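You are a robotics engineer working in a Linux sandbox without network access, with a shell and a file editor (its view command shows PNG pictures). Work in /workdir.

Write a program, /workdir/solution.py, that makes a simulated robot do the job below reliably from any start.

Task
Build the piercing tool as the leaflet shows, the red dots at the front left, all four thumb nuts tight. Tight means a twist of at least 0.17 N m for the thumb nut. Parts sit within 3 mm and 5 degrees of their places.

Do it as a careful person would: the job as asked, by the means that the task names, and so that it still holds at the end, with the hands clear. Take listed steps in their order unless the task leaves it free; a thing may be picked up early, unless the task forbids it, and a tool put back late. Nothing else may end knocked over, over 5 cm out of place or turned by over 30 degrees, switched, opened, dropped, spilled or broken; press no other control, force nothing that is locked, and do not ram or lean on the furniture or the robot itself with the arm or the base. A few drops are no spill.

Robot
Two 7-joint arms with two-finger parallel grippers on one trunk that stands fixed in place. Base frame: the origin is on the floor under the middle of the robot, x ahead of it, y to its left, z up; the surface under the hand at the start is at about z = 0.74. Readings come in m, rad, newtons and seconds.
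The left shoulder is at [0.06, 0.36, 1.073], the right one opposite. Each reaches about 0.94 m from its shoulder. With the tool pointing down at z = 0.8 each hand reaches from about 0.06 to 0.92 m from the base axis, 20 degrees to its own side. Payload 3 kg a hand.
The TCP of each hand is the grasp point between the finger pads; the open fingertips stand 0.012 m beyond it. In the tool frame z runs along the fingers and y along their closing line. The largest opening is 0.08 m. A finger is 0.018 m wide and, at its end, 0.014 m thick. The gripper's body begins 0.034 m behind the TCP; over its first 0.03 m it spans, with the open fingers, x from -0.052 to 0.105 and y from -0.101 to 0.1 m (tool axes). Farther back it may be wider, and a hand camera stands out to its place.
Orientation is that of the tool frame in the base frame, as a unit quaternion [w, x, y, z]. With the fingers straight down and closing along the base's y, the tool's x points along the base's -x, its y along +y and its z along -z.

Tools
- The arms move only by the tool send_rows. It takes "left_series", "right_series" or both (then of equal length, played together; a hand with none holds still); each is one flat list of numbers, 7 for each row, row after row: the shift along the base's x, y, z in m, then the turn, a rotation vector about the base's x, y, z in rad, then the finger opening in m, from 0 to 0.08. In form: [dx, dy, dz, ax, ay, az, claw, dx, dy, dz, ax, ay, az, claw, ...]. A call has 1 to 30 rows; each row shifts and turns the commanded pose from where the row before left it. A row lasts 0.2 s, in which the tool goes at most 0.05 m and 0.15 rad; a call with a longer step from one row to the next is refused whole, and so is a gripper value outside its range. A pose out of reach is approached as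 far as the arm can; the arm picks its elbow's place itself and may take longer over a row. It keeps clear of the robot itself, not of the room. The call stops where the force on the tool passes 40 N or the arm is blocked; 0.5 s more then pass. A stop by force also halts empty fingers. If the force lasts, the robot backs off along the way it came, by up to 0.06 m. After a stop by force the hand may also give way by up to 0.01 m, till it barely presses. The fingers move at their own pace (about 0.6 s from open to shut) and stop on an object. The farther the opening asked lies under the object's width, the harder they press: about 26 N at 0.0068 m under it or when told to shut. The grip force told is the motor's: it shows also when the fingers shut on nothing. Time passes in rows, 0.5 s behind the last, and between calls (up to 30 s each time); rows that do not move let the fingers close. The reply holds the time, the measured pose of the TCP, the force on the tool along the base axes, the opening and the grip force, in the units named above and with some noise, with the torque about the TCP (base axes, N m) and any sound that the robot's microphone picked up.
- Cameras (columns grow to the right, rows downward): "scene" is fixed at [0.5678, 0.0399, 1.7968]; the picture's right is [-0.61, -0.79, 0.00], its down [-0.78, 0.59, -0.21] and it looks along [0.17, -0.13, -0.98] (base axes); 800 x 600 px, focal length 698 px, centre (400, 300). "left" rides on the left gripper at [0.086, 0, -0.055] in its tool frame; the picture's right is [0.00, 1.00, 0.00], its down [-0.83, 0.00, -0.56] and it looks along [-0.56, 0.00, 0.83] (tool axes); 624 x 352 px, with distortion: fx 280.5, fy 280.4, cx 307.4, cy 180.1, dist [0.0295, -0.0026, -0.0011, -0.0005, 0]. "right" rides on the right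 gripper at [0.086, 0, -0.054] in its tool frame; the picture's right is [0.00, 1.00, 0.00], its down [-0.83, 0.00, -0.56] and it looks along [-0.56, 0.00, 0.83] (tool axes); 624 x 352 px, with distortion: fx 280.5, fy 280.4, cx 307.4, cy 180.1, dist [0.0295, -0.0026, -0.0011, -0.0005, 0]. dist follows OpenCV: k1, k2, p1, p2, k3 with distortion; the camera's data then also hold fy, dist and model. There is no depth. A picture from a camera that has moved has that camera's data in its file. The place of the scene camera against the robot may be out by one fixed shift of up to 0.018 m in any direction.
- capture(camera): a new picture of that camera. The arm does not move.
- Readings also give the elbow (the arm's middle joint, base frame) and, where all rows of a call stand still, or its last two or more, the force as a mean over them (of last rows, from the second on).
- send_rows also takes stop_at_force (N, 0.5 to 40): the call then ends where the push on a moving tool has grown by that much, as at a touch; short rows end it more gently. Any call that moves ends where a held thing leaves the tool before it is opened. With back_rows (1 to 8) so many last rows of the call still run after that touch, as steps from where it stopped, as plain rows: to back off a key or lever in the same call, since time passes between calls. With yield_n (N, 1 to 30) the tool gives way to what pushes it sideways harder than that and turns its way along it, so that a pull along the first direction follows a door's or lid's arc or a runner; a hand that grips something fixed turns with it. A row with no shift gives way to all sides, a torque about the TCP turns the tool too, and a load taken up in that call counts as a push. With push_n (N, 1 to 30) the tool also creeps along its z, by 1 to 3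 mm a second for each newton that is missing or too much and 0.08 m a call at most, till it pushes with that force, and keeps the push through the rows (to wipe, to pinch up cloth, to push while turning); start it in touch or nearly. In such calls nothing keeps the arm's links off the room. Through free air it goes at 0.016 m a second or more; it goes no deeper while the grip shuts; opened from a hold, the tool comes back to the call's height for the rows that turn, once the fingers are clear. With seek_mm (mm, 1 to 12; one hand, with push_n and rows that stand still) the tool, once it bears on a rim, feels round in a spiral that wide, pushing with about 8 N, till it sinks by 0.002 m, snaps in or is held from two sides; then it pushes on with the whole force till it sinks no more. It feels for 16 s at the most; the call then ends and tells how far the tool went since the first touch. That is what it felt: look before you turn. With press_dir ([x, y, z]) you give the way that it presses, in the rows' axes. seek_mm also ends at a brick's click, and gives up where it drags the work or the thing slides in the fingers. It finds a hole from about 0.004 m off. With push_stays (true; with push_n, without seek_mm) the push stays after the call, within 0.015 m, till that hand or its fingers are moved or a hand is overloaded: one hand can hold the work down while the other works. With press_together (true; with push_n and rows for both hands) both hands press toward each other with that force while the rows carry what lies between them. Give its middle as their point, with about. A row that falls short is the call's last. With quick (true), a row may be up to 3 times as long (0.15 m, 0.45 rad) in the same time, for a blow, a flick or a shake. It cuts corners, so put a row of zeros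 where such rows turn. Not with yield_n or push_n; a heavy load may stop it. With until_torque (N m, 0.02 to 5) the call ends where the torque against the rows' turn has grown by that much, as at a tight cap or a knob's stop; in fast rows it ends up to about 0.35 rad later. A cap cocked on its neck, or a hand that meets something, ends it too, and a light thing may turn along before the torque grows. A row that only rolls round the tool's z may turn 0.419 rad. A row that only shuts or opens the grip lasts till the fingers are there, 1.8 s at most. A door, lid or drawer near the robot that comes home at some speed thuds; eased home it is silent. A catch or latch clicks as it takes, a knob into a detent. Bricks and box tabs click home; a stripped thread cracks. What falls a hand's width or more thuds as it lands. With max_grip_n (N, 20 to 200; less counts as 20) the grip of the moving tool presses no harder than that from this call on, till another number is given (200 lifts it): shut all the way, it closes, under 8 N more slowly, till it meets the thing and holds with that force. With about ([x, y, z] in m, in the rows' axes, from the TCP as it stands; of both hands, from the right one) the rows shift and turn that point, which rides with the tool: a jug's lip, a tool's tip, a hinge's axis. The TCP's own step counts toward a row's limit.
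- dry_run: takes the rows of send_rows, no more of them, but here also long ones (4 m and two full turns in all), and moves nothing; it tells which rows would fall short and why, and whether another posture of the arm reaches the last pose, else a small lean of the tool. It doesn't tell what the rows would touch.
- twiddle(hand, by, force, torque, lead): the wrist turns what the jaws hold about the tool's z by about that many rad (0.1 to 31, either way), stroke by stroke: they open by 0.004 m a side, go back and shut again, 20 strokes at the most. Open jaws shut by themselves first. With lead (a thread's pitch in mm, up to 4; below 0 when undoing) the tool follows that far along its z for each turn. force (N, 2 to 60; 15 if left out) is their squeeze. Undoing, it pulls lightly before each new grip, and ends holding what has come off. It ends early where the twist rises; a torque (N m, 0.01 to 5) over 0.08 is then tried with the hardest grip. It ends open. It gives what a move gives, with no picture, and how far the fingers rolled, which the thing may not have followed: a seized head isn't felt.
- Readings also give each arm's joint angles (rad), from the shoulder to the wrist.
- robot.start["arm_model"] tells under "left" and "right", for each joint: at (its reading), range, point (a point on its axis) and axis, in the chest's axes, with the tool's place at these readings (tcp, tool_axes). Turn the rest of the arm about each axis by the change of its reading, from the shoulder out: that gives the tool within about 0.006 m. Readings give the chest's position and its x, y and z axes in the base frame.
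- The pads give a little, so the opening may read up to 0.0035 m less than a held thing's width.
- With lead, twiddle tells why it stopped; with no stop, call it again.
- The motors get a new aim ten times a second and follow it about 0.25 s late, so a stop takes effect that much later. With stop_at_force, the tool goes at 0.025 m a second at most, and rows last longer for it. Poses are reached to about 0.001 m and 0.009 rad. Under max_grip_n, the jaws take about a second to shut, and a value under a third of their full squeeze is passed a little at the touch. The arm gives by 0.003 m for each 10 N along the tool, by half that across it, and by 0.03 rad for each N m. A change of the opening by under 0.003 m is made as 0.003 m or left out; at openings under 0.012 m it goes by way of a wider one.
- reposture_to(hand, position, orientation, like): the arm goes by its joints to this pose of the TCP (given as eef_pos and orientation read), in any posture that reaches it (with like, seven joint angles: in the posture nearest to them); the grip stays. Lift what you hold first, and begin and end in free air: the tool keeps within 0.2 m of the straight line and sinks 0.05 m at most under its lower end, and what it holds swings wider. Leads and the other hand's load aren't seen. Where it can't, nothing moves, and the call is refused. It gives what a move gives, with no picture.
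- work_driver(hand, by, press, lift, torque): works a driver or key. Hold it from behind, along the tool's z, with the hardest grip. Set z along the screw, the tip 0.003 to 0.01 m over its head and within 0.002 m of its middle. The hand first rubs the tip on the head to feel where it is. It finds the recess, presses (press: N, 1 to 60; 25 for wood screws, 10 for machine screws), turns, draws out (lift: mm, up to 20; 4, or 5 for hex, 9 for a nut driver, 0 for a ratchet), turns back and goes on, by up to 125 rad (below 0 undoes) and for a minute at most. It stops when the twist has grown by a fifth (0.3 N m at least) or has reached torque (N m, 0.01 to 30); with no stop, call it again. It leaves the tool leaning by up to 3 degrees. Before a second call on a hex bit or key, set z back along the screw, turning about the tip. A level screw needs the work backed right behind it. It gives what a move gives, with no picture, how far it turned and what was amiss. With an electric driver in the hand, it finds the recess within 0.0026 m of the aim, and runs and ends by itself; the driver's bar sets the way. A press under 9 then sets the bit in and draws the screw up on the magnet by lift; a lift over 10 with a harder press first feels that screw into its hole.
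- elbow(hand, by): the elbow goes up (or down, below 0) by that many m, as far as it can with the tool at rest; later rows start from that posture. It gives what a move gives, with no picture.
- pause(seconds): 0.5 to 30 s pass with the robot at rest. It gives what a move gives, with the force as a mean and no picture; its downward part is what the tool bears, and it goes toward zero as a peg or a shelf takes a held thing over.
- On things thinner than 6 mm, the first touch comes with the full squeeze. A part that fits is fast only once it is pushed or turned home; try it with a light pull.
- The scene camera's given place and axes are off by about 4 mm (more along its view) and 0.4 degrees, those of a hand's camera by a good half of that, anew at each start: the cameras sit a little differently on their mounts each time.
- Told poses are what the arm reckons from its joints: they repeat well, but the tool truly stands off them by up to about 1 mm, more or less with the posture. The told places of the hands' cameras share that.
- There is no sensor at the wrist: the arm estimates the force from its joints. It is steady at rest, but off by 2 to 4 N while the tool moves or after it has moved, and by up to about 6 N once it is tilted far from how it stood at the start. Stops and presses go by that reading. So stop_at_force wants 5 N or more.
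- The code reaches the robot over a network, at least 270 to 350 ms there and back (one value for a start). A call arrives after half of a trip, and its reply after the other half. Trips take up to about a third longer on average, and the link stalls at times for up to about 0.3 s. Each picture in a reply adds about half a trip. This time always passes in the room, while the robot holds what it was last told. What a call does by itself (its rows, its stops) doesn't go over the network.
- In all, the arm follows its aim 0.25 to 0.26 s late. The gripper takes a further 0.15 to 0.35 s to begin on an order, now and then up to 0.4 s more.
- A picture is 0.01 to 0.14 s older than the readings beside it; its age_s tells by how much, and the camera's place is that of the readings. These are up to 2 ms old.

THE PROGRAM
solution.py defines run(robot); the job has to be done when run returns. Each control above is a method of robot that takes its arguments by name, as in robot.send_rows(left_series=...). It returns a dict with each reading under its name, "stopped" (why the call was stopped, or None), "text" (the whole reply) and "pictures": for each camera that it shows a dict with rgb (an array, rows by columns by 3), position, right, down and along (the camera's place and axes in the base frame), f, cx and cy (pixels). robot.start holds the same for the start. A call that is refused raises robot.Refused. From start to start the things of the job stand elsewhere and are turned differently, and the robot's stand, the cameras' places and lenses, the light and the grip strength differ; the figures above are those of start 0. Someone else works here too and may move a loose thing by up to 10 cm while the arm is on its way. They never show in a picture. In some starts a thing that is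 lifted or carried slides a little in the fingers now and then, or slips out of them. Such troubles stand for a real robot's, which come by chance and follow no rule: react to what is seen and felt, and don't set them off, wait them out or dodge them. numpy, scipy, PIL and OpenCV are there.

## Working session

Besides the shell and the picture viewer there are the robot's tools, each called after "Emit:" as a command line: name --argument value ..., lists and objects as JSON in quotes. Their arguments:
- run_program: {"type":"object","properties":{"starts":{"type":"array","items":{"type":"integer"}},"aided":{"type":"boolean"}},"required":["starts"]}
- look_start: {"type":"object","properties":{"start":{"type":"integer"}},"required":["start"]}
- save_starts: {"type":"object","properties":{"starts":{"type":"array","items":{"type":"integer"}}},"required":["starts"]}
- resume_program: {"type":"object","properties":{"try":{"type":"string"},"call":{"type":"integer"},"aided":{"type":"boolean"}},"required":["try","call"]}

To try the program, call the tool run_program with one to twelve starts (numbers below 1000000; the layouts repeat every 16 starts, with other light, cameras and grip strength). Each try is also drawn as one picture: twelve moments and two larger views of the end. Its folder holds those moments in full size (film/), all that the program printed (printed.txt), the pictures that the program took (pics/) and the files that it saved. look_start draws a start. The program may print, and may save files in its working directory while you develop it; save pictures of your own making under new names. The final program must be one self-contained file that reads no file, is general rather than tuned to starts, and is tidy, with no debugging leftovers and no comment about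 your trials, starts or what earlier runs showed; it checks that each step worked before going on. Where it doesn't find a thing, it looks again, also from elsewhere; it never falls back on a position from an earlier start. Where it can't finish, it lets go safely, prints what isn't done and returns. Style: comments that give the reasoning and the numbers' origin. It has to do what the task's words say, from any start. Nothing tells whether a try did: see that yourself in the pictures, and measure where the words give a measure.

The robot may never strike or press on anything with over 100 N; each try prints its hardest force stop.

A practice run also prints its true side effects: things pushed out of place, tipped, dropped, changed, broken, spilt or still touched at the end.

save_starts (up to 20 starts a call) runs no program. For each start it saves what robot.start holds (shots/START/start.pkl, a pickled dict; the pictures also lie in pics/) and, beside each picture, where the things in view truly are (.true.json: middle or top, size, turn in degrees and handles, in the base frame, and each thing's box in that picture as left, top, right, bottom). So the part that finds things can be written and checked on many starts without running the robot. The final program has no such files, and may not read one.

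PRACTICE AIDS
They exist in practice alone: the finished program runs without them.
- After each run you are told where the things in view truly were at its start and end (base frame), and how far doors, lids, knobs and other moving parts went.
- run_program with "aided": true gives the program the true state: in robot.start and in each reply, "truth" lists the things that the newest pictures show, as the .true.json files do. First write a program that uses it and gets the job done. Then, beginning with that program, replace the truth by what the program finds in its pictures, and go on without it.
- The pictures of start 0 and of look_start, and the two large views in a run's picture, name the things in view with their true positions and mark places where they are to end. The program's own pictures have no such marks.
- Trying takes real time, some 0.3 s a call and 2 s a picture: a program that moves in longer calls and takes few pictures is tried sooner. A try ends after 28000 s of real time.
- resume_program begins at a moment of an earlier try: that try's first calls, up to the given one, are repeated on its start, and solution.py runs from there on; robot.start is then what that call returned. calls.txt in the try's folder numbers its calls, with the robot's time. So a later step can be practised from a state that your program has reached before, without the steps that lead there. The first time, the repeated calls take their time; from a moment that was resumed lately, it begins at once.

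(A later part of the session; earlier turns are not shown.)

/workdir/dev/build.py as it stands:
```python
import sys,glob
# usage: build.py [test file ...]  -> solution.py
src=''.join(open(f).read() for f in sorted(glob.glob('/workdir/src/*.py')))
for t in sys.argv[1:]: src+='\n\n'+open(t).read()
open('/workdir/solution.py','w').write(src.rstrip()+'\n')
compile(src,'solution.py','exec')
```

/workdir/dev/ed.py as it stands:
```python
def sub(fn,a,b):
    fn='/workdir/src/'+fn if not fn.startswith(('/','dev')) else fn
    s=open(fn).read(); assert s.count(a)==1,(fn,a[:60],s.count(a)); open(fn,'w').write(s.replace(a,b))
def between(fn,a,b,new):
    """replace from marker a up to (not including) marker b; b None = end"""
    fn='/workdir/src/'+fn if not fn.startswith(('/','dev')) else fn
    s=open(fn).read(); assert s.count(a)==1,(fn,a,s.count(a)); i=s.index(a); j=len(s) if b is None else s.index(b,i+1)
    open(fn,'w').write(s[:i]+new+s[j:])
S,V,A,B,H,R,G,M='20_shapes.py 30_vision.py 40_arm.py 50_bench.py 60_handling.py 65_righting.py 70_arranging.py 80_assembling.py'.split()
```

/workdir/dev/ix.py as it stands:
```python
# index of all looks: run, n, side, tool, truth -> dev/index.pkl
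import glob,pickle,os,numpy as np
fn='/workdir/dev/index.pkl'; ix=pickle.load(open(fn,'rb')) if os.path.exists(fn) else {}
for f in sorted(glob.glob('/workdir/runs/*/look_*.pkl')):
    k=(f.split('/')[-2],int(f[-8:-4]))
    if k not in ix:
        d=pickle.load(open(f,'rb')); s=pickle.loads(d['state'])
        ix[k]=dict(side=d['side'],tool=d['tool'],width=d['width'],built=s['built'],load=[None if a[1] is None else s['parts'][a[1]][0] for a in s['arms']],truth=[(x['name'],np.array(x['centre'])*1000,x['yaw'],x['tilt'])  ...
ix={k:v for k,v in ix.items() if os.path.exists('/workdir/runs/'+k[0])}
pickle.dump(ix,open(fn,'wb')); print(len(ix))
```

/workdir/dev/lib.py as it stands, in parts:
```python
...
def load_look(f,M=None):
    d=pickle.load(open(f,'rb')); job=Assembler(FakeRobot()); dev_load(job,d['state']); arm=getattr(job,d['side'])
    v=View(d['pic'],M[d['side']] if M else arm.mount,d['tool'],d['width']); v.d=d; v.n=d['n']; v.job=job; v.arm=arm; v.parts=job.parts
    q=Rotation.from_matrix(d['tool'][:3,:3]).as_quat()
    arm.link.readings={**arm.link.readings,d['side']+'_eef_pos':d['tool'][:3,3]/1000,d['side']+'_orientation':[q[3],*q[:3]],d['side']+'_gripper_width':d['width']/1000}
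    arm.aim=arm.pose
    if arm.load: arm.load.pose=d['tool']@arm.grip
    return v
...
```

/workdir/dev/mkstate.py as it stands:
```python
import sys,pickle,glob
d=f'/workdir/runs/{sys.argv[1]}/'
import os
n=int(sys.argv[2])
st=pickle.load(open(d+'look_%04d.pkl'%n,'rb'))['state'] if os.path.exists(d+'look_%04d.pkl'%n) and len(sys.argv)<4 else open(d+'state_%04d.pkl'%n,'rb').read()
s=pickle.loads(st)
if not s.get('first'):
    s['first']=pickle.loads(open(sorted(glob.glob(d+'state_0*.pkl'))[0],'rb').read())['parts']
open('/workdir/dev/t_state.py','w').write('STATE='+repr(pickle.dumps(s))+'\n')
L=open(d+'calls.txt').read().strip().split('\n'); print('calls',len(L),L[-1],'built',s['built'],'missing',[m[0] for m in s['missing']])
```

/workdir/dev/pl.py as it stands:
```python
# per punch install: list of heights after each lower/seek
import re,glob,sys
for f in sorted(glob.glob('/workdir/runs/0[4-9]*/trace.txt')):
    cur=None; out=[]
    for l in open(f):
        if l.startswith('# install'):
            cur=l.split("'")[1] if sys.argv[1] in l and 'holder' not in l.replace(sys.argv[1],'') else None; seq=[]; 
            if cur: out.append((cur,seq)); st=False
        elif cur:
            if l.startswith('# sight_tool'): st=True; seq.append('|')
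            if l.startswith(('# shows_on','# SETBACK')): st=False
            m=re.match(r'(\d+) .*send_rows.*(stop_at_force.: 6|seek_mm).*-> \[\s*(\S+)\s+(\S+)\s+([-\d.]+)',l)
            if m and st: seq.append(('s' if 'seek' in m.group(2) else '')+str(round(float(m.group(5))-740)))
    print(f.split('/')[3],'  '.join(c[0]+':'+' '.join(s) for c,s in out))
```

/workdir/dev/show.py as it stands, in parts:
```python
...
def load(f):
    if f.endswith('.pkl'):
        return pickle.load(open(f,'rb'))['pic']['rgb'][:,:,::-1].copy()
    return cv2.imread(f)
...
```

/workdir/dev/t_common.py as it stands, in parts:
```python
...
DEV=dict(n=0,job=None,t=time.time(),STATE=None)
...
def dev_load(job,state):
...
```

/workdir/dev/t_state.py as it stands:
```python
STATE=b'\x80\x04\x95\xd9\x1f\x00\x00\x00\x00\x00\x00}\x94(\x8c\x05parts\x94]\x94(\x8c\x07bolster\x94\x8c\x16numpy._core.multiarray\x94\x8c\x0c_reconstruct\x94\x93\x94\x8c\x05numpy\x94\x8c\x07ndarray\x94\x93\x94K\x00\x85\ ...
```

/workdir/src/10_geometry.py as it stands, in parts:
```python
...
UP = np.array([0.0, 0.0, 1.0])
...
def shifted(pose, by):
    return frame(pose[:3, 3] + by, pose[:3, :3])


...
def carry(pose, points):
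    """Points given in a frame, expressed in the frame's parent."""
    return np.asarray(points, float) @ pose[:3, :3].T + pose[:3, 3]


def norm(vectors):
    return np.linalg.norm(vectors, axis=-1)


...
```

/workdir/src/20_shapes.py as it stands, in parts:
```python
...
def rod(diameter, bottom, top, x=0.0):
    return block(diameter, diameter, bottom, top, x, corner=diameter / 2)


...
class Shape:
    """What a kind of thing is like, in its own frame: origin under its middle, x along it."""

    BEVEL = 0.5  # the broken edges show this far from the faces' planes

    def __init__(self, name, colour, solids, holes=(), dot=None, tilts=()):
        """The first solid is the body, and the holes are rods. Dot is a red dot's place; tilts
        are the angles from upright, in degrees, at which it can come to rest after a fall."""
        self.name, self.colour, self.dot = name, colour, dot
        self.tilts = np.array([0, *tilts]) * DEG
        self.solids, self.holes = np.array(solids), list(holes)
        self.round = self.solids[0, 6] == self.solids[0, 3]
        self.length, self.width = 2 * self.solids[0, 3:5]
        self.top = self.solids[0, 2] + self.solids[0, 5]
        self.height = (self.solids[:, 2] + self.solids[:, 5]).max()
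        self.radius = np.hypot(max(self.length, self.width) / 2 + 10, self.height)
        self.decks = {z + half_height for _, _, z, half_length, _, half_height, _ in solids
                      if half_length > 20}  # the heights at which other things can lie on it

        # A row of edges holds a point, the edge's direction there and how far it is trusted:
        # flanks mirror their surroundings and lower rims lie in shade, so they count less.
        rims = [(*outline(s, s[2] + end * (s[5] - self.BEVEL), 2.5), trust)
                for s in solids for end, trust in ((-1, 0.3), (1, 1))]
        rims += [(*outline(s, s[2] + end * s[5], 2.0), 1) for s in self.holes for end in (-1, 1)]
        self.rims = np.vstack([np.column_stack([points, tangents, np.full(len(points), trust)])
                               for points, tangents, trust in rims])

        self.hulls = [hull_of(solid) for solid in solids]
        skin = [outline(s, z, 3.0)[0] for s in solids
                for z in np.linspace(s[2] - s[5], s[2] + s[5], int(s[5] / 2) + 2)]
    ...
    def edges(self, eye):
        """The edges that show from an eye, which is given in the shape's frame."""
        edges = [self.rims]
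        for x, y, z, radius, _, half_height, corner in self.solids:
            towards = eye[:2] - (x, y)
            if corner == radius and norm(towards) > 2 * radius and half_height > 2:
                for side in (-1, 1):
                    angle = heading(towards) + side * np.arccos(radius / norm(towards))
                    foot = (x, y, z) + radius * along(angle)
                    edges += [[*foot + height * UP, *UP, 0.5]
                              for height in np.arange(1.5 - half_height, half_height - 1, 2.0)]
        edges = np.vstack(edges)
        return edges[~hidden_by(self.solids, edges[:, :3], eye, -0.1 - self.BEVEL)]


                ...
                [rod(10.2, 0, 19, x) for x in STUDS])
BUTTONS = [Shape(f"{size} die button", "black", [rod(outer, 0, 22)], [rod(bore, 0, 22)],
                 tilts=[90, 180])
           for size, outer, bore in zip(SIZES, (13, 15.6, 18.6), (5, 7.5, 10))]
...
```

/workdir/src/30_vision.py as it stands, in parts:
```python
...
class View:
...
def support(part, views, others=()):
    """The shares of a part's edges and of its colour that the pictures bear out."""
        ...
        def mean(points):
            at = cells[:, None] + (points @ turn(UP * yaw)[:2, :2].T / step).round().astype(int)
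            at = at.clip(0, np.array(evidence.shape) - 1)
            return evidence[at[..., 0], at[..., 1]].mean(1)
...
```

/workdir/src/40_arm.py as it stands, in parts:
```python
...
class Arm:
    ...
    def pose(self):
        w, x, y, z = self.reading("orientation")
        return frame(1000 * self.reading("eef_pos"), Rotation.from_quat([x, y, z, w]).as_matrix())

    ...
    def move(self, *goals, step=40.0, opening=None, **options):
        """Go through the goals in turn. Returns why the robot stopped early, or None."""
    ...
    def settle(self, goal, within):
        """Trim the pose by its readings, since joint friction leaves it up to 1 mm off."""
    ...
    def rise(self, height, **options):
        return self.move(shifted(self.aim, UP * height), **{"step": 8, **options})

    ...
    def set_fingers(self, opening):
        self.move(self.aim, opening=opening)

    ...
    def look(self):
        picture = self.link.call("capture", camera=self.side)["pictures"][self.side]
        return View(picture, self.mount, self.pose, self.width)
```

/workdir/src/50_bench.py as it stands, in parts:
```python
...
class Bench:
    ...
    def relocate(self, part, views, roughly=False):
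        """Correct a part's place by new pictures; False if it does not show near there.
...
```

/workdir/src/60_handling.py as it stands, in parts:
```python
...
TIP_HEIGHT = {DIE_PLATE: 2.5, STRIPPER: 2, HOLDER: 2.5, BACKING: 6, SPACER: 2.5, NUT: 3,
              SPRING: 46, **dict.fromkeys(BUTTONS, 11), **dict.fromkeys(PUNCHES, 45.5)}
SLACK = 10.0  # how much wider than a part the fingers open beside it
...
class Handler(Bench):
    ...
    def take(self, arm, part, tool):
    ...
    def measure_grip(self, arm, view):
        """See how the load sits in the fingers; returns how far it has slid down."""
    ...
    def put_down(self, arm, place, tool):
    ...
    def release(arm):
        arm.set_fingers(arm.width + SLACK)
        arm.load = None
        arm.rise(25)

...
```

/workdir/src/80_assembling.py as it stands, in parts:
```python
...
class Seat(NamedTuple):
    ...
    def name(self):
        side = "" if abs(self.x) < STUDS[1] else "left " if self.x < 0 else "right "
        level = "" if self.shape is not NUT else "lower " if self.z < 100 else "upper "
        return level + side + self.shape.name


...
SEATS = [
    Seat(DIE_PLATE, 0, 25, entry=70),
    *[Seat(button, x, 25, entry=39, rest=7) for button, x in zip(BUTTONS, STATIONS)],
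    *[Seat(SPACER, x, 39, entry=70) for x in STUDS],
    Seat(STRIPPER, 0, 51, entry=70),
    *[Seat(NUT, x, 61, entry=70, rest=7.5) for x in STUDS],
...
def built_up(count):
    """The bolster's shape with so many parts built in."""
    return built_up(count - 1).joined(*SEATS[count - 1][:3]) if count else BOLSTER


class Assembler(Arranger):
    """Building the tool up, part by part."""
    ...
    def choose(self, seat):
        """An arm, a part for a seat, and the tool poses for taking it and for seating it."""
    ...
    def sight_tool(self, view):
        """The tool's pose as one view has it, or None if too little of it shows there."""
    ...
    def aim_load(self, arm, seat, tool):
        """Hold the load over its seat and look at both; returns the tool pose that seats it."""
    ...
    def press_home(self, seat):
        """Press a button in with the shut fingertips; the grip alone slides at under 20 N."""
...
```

View /workdir/v/a.png

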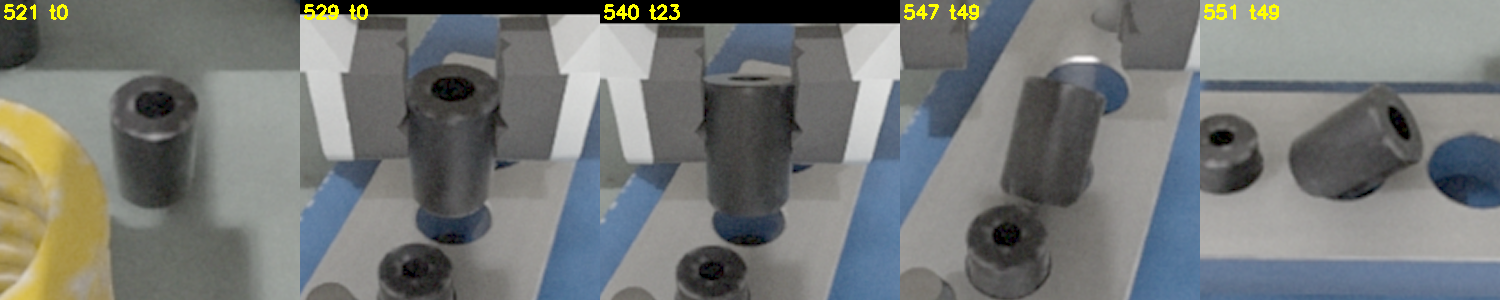

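```bash
cd /workdir && for k in "die plate" spacer stripper "lower" spring "holder" backing "upper"; do echo "== $k: $(python3 dev/pl.py "$k" | grep -o '|[^|:]*' | sed 's/ [a-z]$//; s/ *$//' | sort | uniq -c | sort -rn | awk '{$1=$1"x"; printf "%s;  ",$0}' | cut -c1-620)"; done
cat > dev/t_go.py <<'E'
def run(robot):
    job=Assembler(robot); k=dev_load(job,STATE)
    for seat in SEATS[k:k+2]:
        arm,part,taking,tool=job.choose(seat); job.take(arm,part,taking); tool=job.aim_load(arm,seat,tool)
        over=shifted(tool,UP*(seat.entry-seat.z+3)); arm.move(over,step=12)
        for dx,dy in [(0,0),(1,0),(-1,0),(0,1),(0,-1),(0,2),(0,-2),(2,0),(-2,0),(0,0)]:
            o=tool[:3,:3]@(dx,dy,0); arm.settle(shifted(over,o),within=0.3); e=(arm.pose-over)[:3,3]@tool[:3,:3]
            arm.move(shifted(tool,o+UP*1),step=2,stop_at_force=14); h=arm.pose[2,3]-tool[2,3]; e2=(arm.pose-over)[:3,3]@tool[:3,:3]; F=arm.force
            arm.rise(over[2,3]-arm.aim[2,3],step=3); arm.look(); t=[x['tilt'] for x in DEV['last']['truth'] if x['name']==part.name]
            print(part.name[0],e[:2].round(1),'->',e2[:2].round(1),'h %.1f'%h,F,t)
        arm.settle(over,0.5); arm.move(shifted(tool,UP*1),step=2,stop_at_force=14); job.release(arm); arm.look(); print([(x['centre'],x['tilt']) for x in DEV['last']['truth'] if x['name']==part.name])
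        job.parts.remove(part); job.bolster.shape=built_up(SEATS.index(seat)+1); job.press_home(seat)
E
python3 dev/mkstate.py 053_start97 517 s; python3 dev/build.py dev/t_common.py dev/t_state.py dev/t_go.py
```

```text
== die plate: 15x | 41;  10x | 42;  2x | 66 s40;  1x | 76 s42;  1x | 75 s41;  1x | 74 s40;  1x | 74 s39;  1x | 70 s49;  1x | 66 s39;  1x | 61 s41;  1x | 58 s42;  1x | 53 s41;  1x | 53 s40;  1x | 52 s40;  1x | 47 s41;  1x | 46 s40;  1x | 40;  
== spacer: 28x | 54;  20x | 53;  8x | 66 s66 66 s66;  6x | 72 s53;  6x | 65 s65 65 s65;  4x | 73 s54;  4x | 72 s54;  2x | 72 s65 65 s65;  2x | 71 s53;  2x | 55;  1x | 81 s65 65 s65;  1x | 75 s54;  1x | 67 s54;  1x | 66 s65 65 s66;  1x | 65 s65 65 s64;  1x | 65 s64 64 s64;  1x | 64 s64 64 s64;  1x | 63 s53;  1x | 62 s53;  1x | 60 s55;  1x | 56 s53;  1x | 56;  1x | 52;  
== stripper: 22x | 66;  6x | 67;  2x | 65;  1x | 83 s66;  1x | 74 s66;  1x | 73 s66;  1x | 72 s64;  1x | 69;  1x | 68;  
== lower: 17x | 84;  16x | 89;  15x | 83;  11x | 88;  6x | 90;  2x | 85 s85;  2x | 85;  1x | 99 s99 99 s99;  1x | 91 s91 91 s91;  1x | 86;  1x | 82;  
== spring: 8x | 117 97 s97 97 s97;  8x | 114 84;  6x | 115 86;  6x | 113 83;  5x | 118 88;  5x | 113 84;  4x | 117 87;  4x | 116 86;  4x | 112 83;  3x | 118 97 s97 97 s97;  3x | 115 85;  3x | 115 84;  2x | 118 98 s98 98 s97;  2x | 118 87;  2x | 116 97 s97 97 s97;  2x | 116 87;  2x | 115 86 s86;  1x | 137 s84;  1x | 134 s88;  1x | 120 90;  1x | 119 89;  1x | 118 91 s91 91 s90;  1x | 118 106 s87;  1x | 117 98 s98 98 s98;  1x | 117 98 s98 98 s97;  1x | 117 98 s97 97 s97;  1x | 117 97 s97 97 s96;  1x | 117 88;  1x | 117 108 s87;  1x | 116 97 s96 96 s96;  1x | 116 96 s97 97 s96;  1x | 116 90 s90 89 s90;  1x | 115 87;  1x | 114 8
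== holder: 37x |;  9x | 100;  4x | 123 s100;  4x | 101;  3x | 126 s126 126 s126;  2x | 126 s125 125 s124;  2x | 126 s114 114 s113;  2x | 125 s125 125 s124;  2x | 123 s101;  2x | 122 s100;  1x | 127 s126 126 s126;  1x | 127 s126 126 s125;  1x | 127 s115 115 s115;  1x | 126 s126 126 s125;  1x | 126 s125 125 s114;  1x | 126 s115 115 s114;  1x | 126 s114 114 s114;  1x | 125 s124 124 s124;  1x | 125 s124 124 s123;  1x | 125 s114 114 s114;  1x | 125 s113 113 s113;  1x | 124 s123 124 s123;  1x | 124 s123 123 s122;  1x | 124 s114 114 s113;  1x | 124 s100;  1x | 123 s99;  1x | 116 s113 113 s113;  1x | 116 s100;  1x | 113 s100;  1x |
== backing: 20x | 118;  4x | 119;  2x | 117;  1x | 146 s117;  1x | 136 s118;  1x | 121;  
== upper: 16x | 142;  15x | 147;  13x | 141;  6x | 146;  3x | 143;  2x | 148;  1x | 148 s148 148 s148;  1x | 143 s142;  1x | 142 s142;  
calls 984 984 2225.2 s reposture_to built 2 missing []
```

Emit:
resume_program --try "053_start97" --call 517 --aided true

```text
start 97: the program crashed; ended at 1318 s after 185 calls; force stops 0; side effects: none; picture: runs/054_start97/film.png
truly, at the start (base frame, m): bolster middle [0.769, -0.139, 0.796], turned -98.0 degrees; die plate middle [0.914, -0.234, 0.747], turned -79.0 degrees; small die button middle [0.799, 0.204, 0.751], turned -110.0 degrees; small punch middle [0.897, 0.12, 0.773], turned -71.0 degrees; medium die button middle [0.779, 0.028, 0.751], turned -67.0 degrees; medium punch middle [0.913, 0.073, 0.773], turned -71.0 degrees; large die button middle [0.795, 0.143, 0.751], turned -108.0 degrees; large punch middle [0.88, 0.167, 0.773], turned -71.0 degrees; spacer middle [0.636, 0.066, 0.746], turned -78.0 degrees; spacer middle [0.695, 0.069, 0.746], turned -72.0 degrees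; stripper plate middle [0.788, -0.355, 0.745], turned -76.0 degrees; die spring middle [0.656, 0.237, 0.77], turned -64.0 degrees; die spring middle [0.73, 0.219, 0.77], turned -105.0 degrees; punch holder middle [0.719, -0.5, 0.761], turned -17.0 degrees; backing plate middle [0.641, -0.363, 0.75], turned -75.0 degrees; thumb nut middle [0.594, -0.089, 0.747], turned -96.0 degrees
truly, at the end (base frame, m): bolster middle [0.705, -0.029, 0.796], turned -88.0 degrees; die plate middle [0.705, -0.029, 0.772], turned -88.0 degrees; small die button middle [0.704, -0.003, 0.776], turned -122.0 degrees; small punch middle [0.86, 0.129, 0.773], turned -71.0 degrees; medium die button middle [0.705, -0.027, 0.776], turned -80.0 degrees; medium punch middle [0.873, 0.081, 0.773], turned -76.0 degrees; large die button middle [0.706, -0.054, 0.784], turned -171.0 degrees; large punch middle [0.85, 0.178, 0.773], turned -77.0 degrees; spacer middle [0.611, 0.07, 0.746], turned -138.0 degrees; spacer middle [0.681, 0.151, 0.746], turned -103.0 degrees; stripper plate middle [0.788, -0.355, 0.745], turned -76.0 degrees; die spring middle [0.656, 0.237, 0.77], turned -64.0 degrees; die spring middle [0.73, 0.219, 0.77], turned -105.0 degrees; punch holder middle [0.719, -0.5, 0.761], turned -17.0 degrees; backing plate middle [0.641, -0.363, 0.75], turned -75.0 degrees; thumb nut middle [0.594, -0.089, 0.747], turned -96.0 degrees
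m [-0.2  0.1] -> [-1.1 -0.1] h 8.0 [ 0.3 -0.8  0.3] [2]
m [ 0.4 -0.3] -> [0.2 0. ] h 8.8 [-5.5 -0.7  8.2] [7]
m [-1.9 -0.4] -> [-1.7  0.3] h 12.9 [-0.3 -0.7  0.1] [8]
m [0.1 1. ] -> [0.8 0.6] h 9.9 [ 1.1 -2.  -1.6] [7]
m [ 0.1 -1. ] -> [-0.3 -0.6] h 12.2 [ 0.8 -1.7 -0.8] [10]
m [-0.1  1.9] -> [0.5 2.1] h 12.6 [ 0.4 -1.3 -2. ] [8]
m [ 0.4 -2. ] -> [-0.2 -0.5] h 11.5 [ 0.6 -0.9 -1.6] [9]
m [ 2.  -0.1] -> [1.  0.2] h 6.7 [-0.3 -1.1  8.2] [10]
m [-2.   0.3] -> [-3.2  0.4] h 15.7 [-1.4  0.3  0.3] [3]
m [ 0.1 -0.6] -> [ 0.2 -0. ] h 9.1 [ 1.4 -1.8  7.5] [7]
[([0.705, -0.026, 0.784], 7)]
l [-0.3  0.1] -> [-1.3  0.2] h 8.5 [-2.  -0.2 10.2] [2]
l [ 1.2 -0. ] -> [-0.1  0.1] h 7.6 [-3.2 -1.2 10.8] [9]
l [-0.9 -0.2] -> [-1.  0.] h 12.6 [-2.  -2.5 -1.1] [9]
l [-0.6  0.7] -> [0.4 0.2] h 9.7 [ 0.6  2.  -5.5] [7]
l [-0.1 -0.9] -> [-0.1 -0.2] h 7.5 [ 1.1 -0.7  1.2] [9]
l [-0.4  1.4] -> [-0.6  1.5] h 13.8 [-1.  -0.5 -1.2] [8]
l [ 0.2 -1.9] -> [ 0.2 -0.4] h 7.5 [-4.1  4.4 11.6] [8]
l [ 1.8 -0. ] -> [0.4 0.1] h 7.8 [ 1.1 -2.7  1.7] [11]
l [-1.1  0.2] -> [-1.1 -0.1] h 12.7 [-0.2 -1.6 -1.1] [11]
l [0.1 0.3] -> [-0.2  0. ] h 12.5 [-1.3  0.3 -0.6] [11]
[([0.706, -0.053, 0.784], 40)]
Traceback (most recent call last):
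  File "solution.py", line 2143, in run
    job.parts.remove(part); job.bolster.shape=built_up(SEATS.index(seat)+1); job.press_home(seat)
                                                                             ~~~~~~~~~~~~~~^^^^^^
  File "solution.py", line 2110, in w
    r=fn(self,*a,**k)
  File "solution.py", line 1990, in press_home
    raise Setback(f"the {seat.name} stands {height:.1f} mm off its seat")
<run_path>.Setback: the large die button stands 11.0 mm off its seat
```

```bash
cd /workdir && python3 dev/ix.py && cat > dev/g7.py <<'E'
# bias of the believed load place (relative to the tool) along tool x, before/after measure_grip
exec(open('/workdir/dev/lib.py').read())
I=pickle.load(open('/workdir/dev/index.pkl','rb')); R={}; done=set()
for (run,n),e in sorted(I.items()):
    name=e['load'][e['side']=='right']
    if not name or not run.startswith(tuple(sys.argv[1:])) or e['built']>=len(SEATS) or SEATS[e['built']].shape.name!=name or (run,e['built']) in done: continue
    tb=[c for nm,c,_,_ in e['truth'] if nm=='bolster']; tp=[(norm(c-e['tool'][:3,3]),c,t) for nm,c,_,t in e['truth'] if nm==name]
    if not tb or not tp or e['tool'][2,3]<800 or norm((e['tool'][:3,3]-tb[0])[:2])>105 or abs(e['tool'][0,3]-tb[0][0])>62: continue
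    _,c,t=min(tp,key=first)
    if 2<t<178: continue
    done.add((run,e['built']))
    v=load_look(f'/workdir/runs/{run}/look_%04d.pkl'%n); job,arm=v.job,v.arm; p=arm.load
    m0=p.middle; job.measure_grip(arm,v); p.pose=arm.pose@arm.grip; m1=p.middle; b=job.sight_tool(v)
    if b is None: continue
    ax=np.cross(v.tool[:3,1],-UP); true=c-tb[0]; bm=carry(b,UP*56)
    R.setdefault(name,[]).append([(m0-bm-true)@ax,(m1-bm-true)@ax,(m1-bm-true)@v.tool[:3,1],(m1-bm-true)[2]])
for k,a in R.items(): a=np.array(a); print('%-18s'%k,len(a),'x before, x after, y, z: mean',np.median(a,0),'sd',a.std(0))
E
python3 dev/g7.py 048 053
```

```text
9957
die plate          23 x before, x after, y, z: mean [ 0.05  0.15  0.16 -0.68] sd [0.59 0.46 0.39 0.4 ]
small die button   23 x before, x after, y, z: mean [-0.55 -0.65 -0.15 -0.22] sd [0.63 0.65 0.5  0.4 ]
medium die button  22 x before, x after, y, z: mean [-0.47 -0.65 -0.1  -0.26] sd [0.62 0.7  0.3  0.88]
large die button   20 x before, x after, y, z: mean [-0.39 -0.55  0.12 -0.17] sd [0.62 0.73 0.57 0.65]
spacer             38 x before, x after, y, z: mean [0.24 0.07 0.1  0.04] sd [0.47 0.51 0.39 0.58]
stripper plate     18 x before, x after, y, z: mean [ 0.05  0.09  0.   -0.08] sd [0.49 0.37 0.35 0.29]
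thumb nut          70 x before, x after, y, z: mean [ 1.7   1.31 -0.05 69.04] sd [49.83 49.78 70.89 37.97]
die spring         36 x before, x after, y, z: mean [-0.01 -0.76  0.35  0.12] sd [0.69 0.65 0.52 0.7 ]
punch holder       18 x before, x after, y, z: mean [ 0.1   0.17 -0.19  0.14] sd [0.61 0.72 0.54 0.57]
small punch        16 x before, x after, y, z: mean [-0.1  -0.29 -0.12  0.52] sd [0.68 0.58 0.44 0.46]
medium punch       17 x before, x after, y, z: mean [-0.06 -0.18 -0.16  0.57] sd [0.55 0.56 0.51 0.37]
large punch        17 x before, x after, y, z: mean [-0.26 -0.3  -0.13  0.49] sd [0.55 0.4  0.46 0.51]
backing plate      17 x before, x after, y, z: mean [-0.42 -0.16  0.11 -0.34] sd [0.53 0.61 0.51 0.3 ]
```

```bash
cd /workdir && cat > dev/g8.py <<'E'
exec(open('/workdir/dev/lib.py').read())
I=pickle.load(open('/workdir/dev/index.pkl','rb')); done=set(); C=[]; prev=None
for (run,n),e in sorted(I.items()):
    name=e['load'][e['side']=='right']; pv=prev; prev=n
    if not name or 'button' not in name or not run.startswith(('044','048','053')) or SEATS[e['built']].shape.name!=name or (run,e['built']) in done or any(I[run,pv]['load']): continue
    tb=[c for nm,c,_,_ in e['truth'] if nm=='die plate']; tp=[(c,t) for nm,c,_,t in e['truth'] if nm==name]
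    if not tb or not tp or e['tool'][2,3]<800 or norm((e['tool'][:3,3]-tb[0])[:2])>35 or tp[0][1]>2: continue
    done.add((run,e['built']))
    v,u=(load_look(f'/workdir/runs/{run}/look_%04d.pkl'%k) for k in (n,pv)); b=v.job.sight_tool(v)
    if b is not None: C.append((u,v,tp[0][0]-tb[0]+carry(b,UP*32),v.arm.grip,v.arm.origin,[p for p in u.parts if p.name==name][0].pose))
print(len(C))
def test(label,mk):
    sh={b.name:mk(b) for b in BUTTONS}; R=[]
    for u,v,true,grip,origin,p0 in C:
        arm=v.arm; p=arm.load; p.shape=sh[p.name]; q=[x for x in u.parts if x.name==p.name][0]; q.shape=p.shape; q.pose=p0
        u.job.relocate(q,[u]); d=(q.pose-origin)[:3,3]@u.tool[:3,:3]; arm.grip=shifted(grip,d*(1,0,1)); ax=np.cross(v.tool[:3,1],-UP)
        f=lambda: (carry(arm.pose@arm.grip,UP*11)-true)@ax
        a=f(); v.job.measure_grip(arm,v); R.append([a,f(),support(q,[u],u.parts)[0],support(p,[v],v.parts)[0]])
    R=np.array(R); print(label,R.mean(0),R.std(0)[:2],flush=True)
def mk(top,foot,dr,dw=0):
    return lambda b: Shape(b.name,'black',[rod(b.width+dw,foot,top)]+([rod(b.width-2*dr,0,foot)] if dr else []),[rod(2*b.holes[0][3],0,22)],tilts=[90,180])
for a in eval(sys.argv[1]): test(a,mk(*a))
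E
python3 dev/g8.py "[(22,0,0),(22.5,0,0),(22,1,0),(22.5,1,0),(22.5,2,0),(22.5,1,0,0.3),(22,1,0.7),(22,2,0.7),(22.5,2,0.7)]"
```

```text
94
(22, 0, 0) [-0.34 -0.59  0.65  0.54] [0.65 0.69]
(22.5, 0, 0) [-0.34 -0.48  0.71  0.7 ] [0.67 0.69]
(22, 1, 0) [-0.23 -0.51  0.64  0.52] [0.67 0.69]
(22.5, 1, 0) [-0.27 -0.43  0.69  0.69] [0.68 0.7 ]
(22.5, 2, 0) [-0.25 -0.45  0.68  0.67] [0.72 0.7 ]
(22.5, 1, 0, 0.3) [-0.15 -0.37  0.69  0.68] [0.67 0.68]
(22, 1, 0.7) [-0.   -0.24  0.64  0.51] [0.67 0.67]
(22, 2, 0.7) [-0.04 -0.31  0.55  0.42] [0.72 0.73]
(22.5, 2, 0.7) [ 0.07 -0.26  0.6   0.55] [0.75 0.72]
```

```bash
cd /workdir && python3 - <<'E'
exec(open('dev/ed.py').read())
sub(S,'''    BEVEL = 0.5  # the broken edges show this far from the faces' planes

    def __init__(self, name, colour, solids, holes=(), dot=None, tilts=()):
        """The first solid is the body, and the holes are rods. Dot is a red dot's place; tilts
        are the angles from upright, in degrees, at which it can come to rest after a fall."""
        self.name, self.colour, self.dot = name, colour, dot
''','''    def __init__(self, name, colour, solids, holes=(), dot=None, tilts=(), bevel=0.5):
        """The first solid is the body, and the holes are rods. Dot is a red dot's place; tilts
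        are the angles from upright, in degrees, at which it can come to rest after a fall; its
        broken edges show as far as bevel from the faces' planes."""
        self.name, self.colour, self.dot, self.bevel = name, colour, dot, bevel
''')
sub(S,"(s[5] - self.BEVEL)","(s[5] - bevel)"); sub(S,"-0.1 - self.BEVEL","-0.1 - self.bevel")
sub(S,'''BUTTONS = [Shape(f"{size} die button", "black", [rod(outer, 0, 22)], [rod(bore, 0, 22)],
                 tilts=[90, 180])''','''BUTTONS = [Shape(f"{size} die button", "black", [rod(outer, 1.2, 22), rod(outer - 1.4, 0, 1.2)],
                 [rod(bore, 0, 22)], tilts=[90, 180], bevel=0)''')
sub(H,"dict.fromkeys(BUTTONS, 11)","dict.fromkeys(BUTTONS, 9)")
sub('dev/g8.py',"tilts=[90,180])","tilts=[90,180],bevel=0)")
E
python3 dev/g8.py "[(22,1.2,0.7),(22,1.8,0.7),(22,1.5,1.0)]"
cat > dev/t_go.py <<'E'
def run(robot):
    job=Assembler(robot); k=dev_load(job,STATE); seat=SEATS[k]
    def truth(arm,part): arm.look(); return [(round(x['centre'][2]*1000-776),x['tilt']) for x in DEV['last']['truth'] if x['name']==part.name]
    for F in (6,10):
      for dx,dy in [(0,0),(0.8,0),(-0.8,0),(0,0.8),(0,-0.8),(1.6,0),(-1.6,0)]:
        arm,part,taking,tool=job.choose(seat); home=part.pose; job.take(arm,part,taking); tool=job.aim_load(arm,seat,tool)
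        tool=shifted(tool,tool[:3,:3]@(dx,dy,0)); over=shifted(tool,UP*(seat.entry-seat.z+3)); arm.move(over,step=12); hs=[]
        for o in np.outer((0,1.3,-1.3,2.6,-2.6),tool[:3,0]):
            arm.rise(over[2,3]-arm.aim[2,3]); arm.settle(shifted(over,o),within=0.5)
            arm.move(shifted(tool,o+UP*7),step=1.5,stop_at_force=F); h=arm.pose[2,3]-tool[2,3]; hs.append(round(float(h),1))
            if h<10.5: break
        e=((arm.pose-over)[:3,3]@tool[:3,:3])[:2]+(dx,dy)
        t=truth(arm,part); arm.set_fingers(arm.width+6); t2=truth(arm,part); arm.set_fingers(0); arm.rise(20,step=3)
        print(F,(dx,dy),hs,e.round(1),t,t2)
        job.put_down(arm,home,taking)
DEV['max']=700
E
python3 dev/build.py dev/t_common.py dev/t_state.py dev/t_go.py
```

```text
94
(22, 1.2, 0.7) [-0.27 -0.42  0.71  0.69] [0.66 0.69]
(22, 1.8, 0.7) [-0.24 -0.41  0.69  0.67] [0.68 0.7 ]
(22, 1.5, 1.0) [-0.24 -0.41  0.7   0.68] [0.68 0.7 ]
```

Emit:
resume_program --try "053_start97" --call 517 --aided true

```text
start 97: the program crashed; ended at 1121 s after 38 calls; force stops 0; side effects: press button medium is still touched; picture: runs/055_start97/film.png
truly, at the start (base frame, m): bolster middle [0.769, -0.139, 0.796], turned -98.0 degrees; die plate middle [0.914, -0.234, 0.747], turned -79.0 degrees; small die button middle [0.799, 0.204, 0.751], turned -110.0 degrees; small punch middle [0.897, 0.12, 0.773], turned -71.0 degrees; medium die button middle [0.779, 0.028, 0.751], turned -67.0 degrees; medium punch middle [0.913, 0.073, 0.773], turned -71.0 degrees; large die button middle [0.795, 0.143, 0.751], turned -108.0 degrees; large punch middle [0.88, 0.167, 0.773], turned -71.0 degrees; spacer middle [0.636, 0.066, 0.746], turned -78.0 degrees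; spacer middle [0.695, 0.069, 0.746], turned -72.0 degrees; stripper plate middle [0.788, -0.355, 0.745], turned -76.0 degrees; die spring middle [0.656, 0.237, 0.77], turned -64.0 degrees; die spring middle [0.73, 0.219, 0.77], turned -105.0 degrees; punch holder middle [0.719, -0.5, 0.761], turned -17.0 degrees; backing plate middle [0.641, -0.363, 0.75], turned -75.0 degrees; thumb nut middle [0.594, -0.089, 0.747], turned -96.0 degrees
truly, at the end (base frame, m): bolster middle [0.705, -0.029, 0.796], turned -88.0 degrees; die plate middle [0.705, -0.029, 0.772], turned -88.0 degrees; small die button middle [0.704, -0.003, 0.776], turned -123.0 degrees; small punch middle [0.86, 0.129, 0.773], turned -71.0 degrees; medium die button middle [0.739, 0.167, 0.752], turned -74.0 degrees; medium punch middle [0.873, 0.081, 0.773], turned -76.0 degrees; large die button middle [0.795, 0.143, 0.751], turned -108.0 degrees; large punch middle [0.85, 0.178, 0.773], turned -77.0 degrees; spacer middle [0.611, 0.07, 0.746], turned -138.0 degrees; spacer middle [0.681, 0.151, 0.746], turned -103.0 degrees; stripper plate middle [0.788, -0.355, 0.745], turned -76.0 degrees; die spring middle [0.73, 0.219, 0.77], turned -105.0 degrees; punch holder middle [0.719, -0.5, 0.761], turned -17.0 degrees; backing plate middle [0.641, -0.363, 0.75], turned -75.0 degrees; thumb nut middle [0.594, -0.089, 0.747], turned -96.0 degrees; thumb nut middle [0.61, -0.02, 0.747], turned -87.0 degrees
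6 (0, 0) [12.0, 13.7, 12.3, 13.8, 13.4] [-3.3  0. ] [(14, 0)] [(8, 49)]
Traceback (most recent call last):
  File "solution.py", line 2145, in run
    job.put_down(arm,home,taking)
    ~~~~~~~~~~~~^^^^^^^^^^^^^^^^^
  File "solution.py", line 2109, in w
    r=fn(self,*a,**k)
  File "solution.py", line 1297, in put_down
    raise Setback(f"something is in the way where the {part.name} was to be put down")
<run_path>.Setback: something is in the way where the medium die button was to be put down
```

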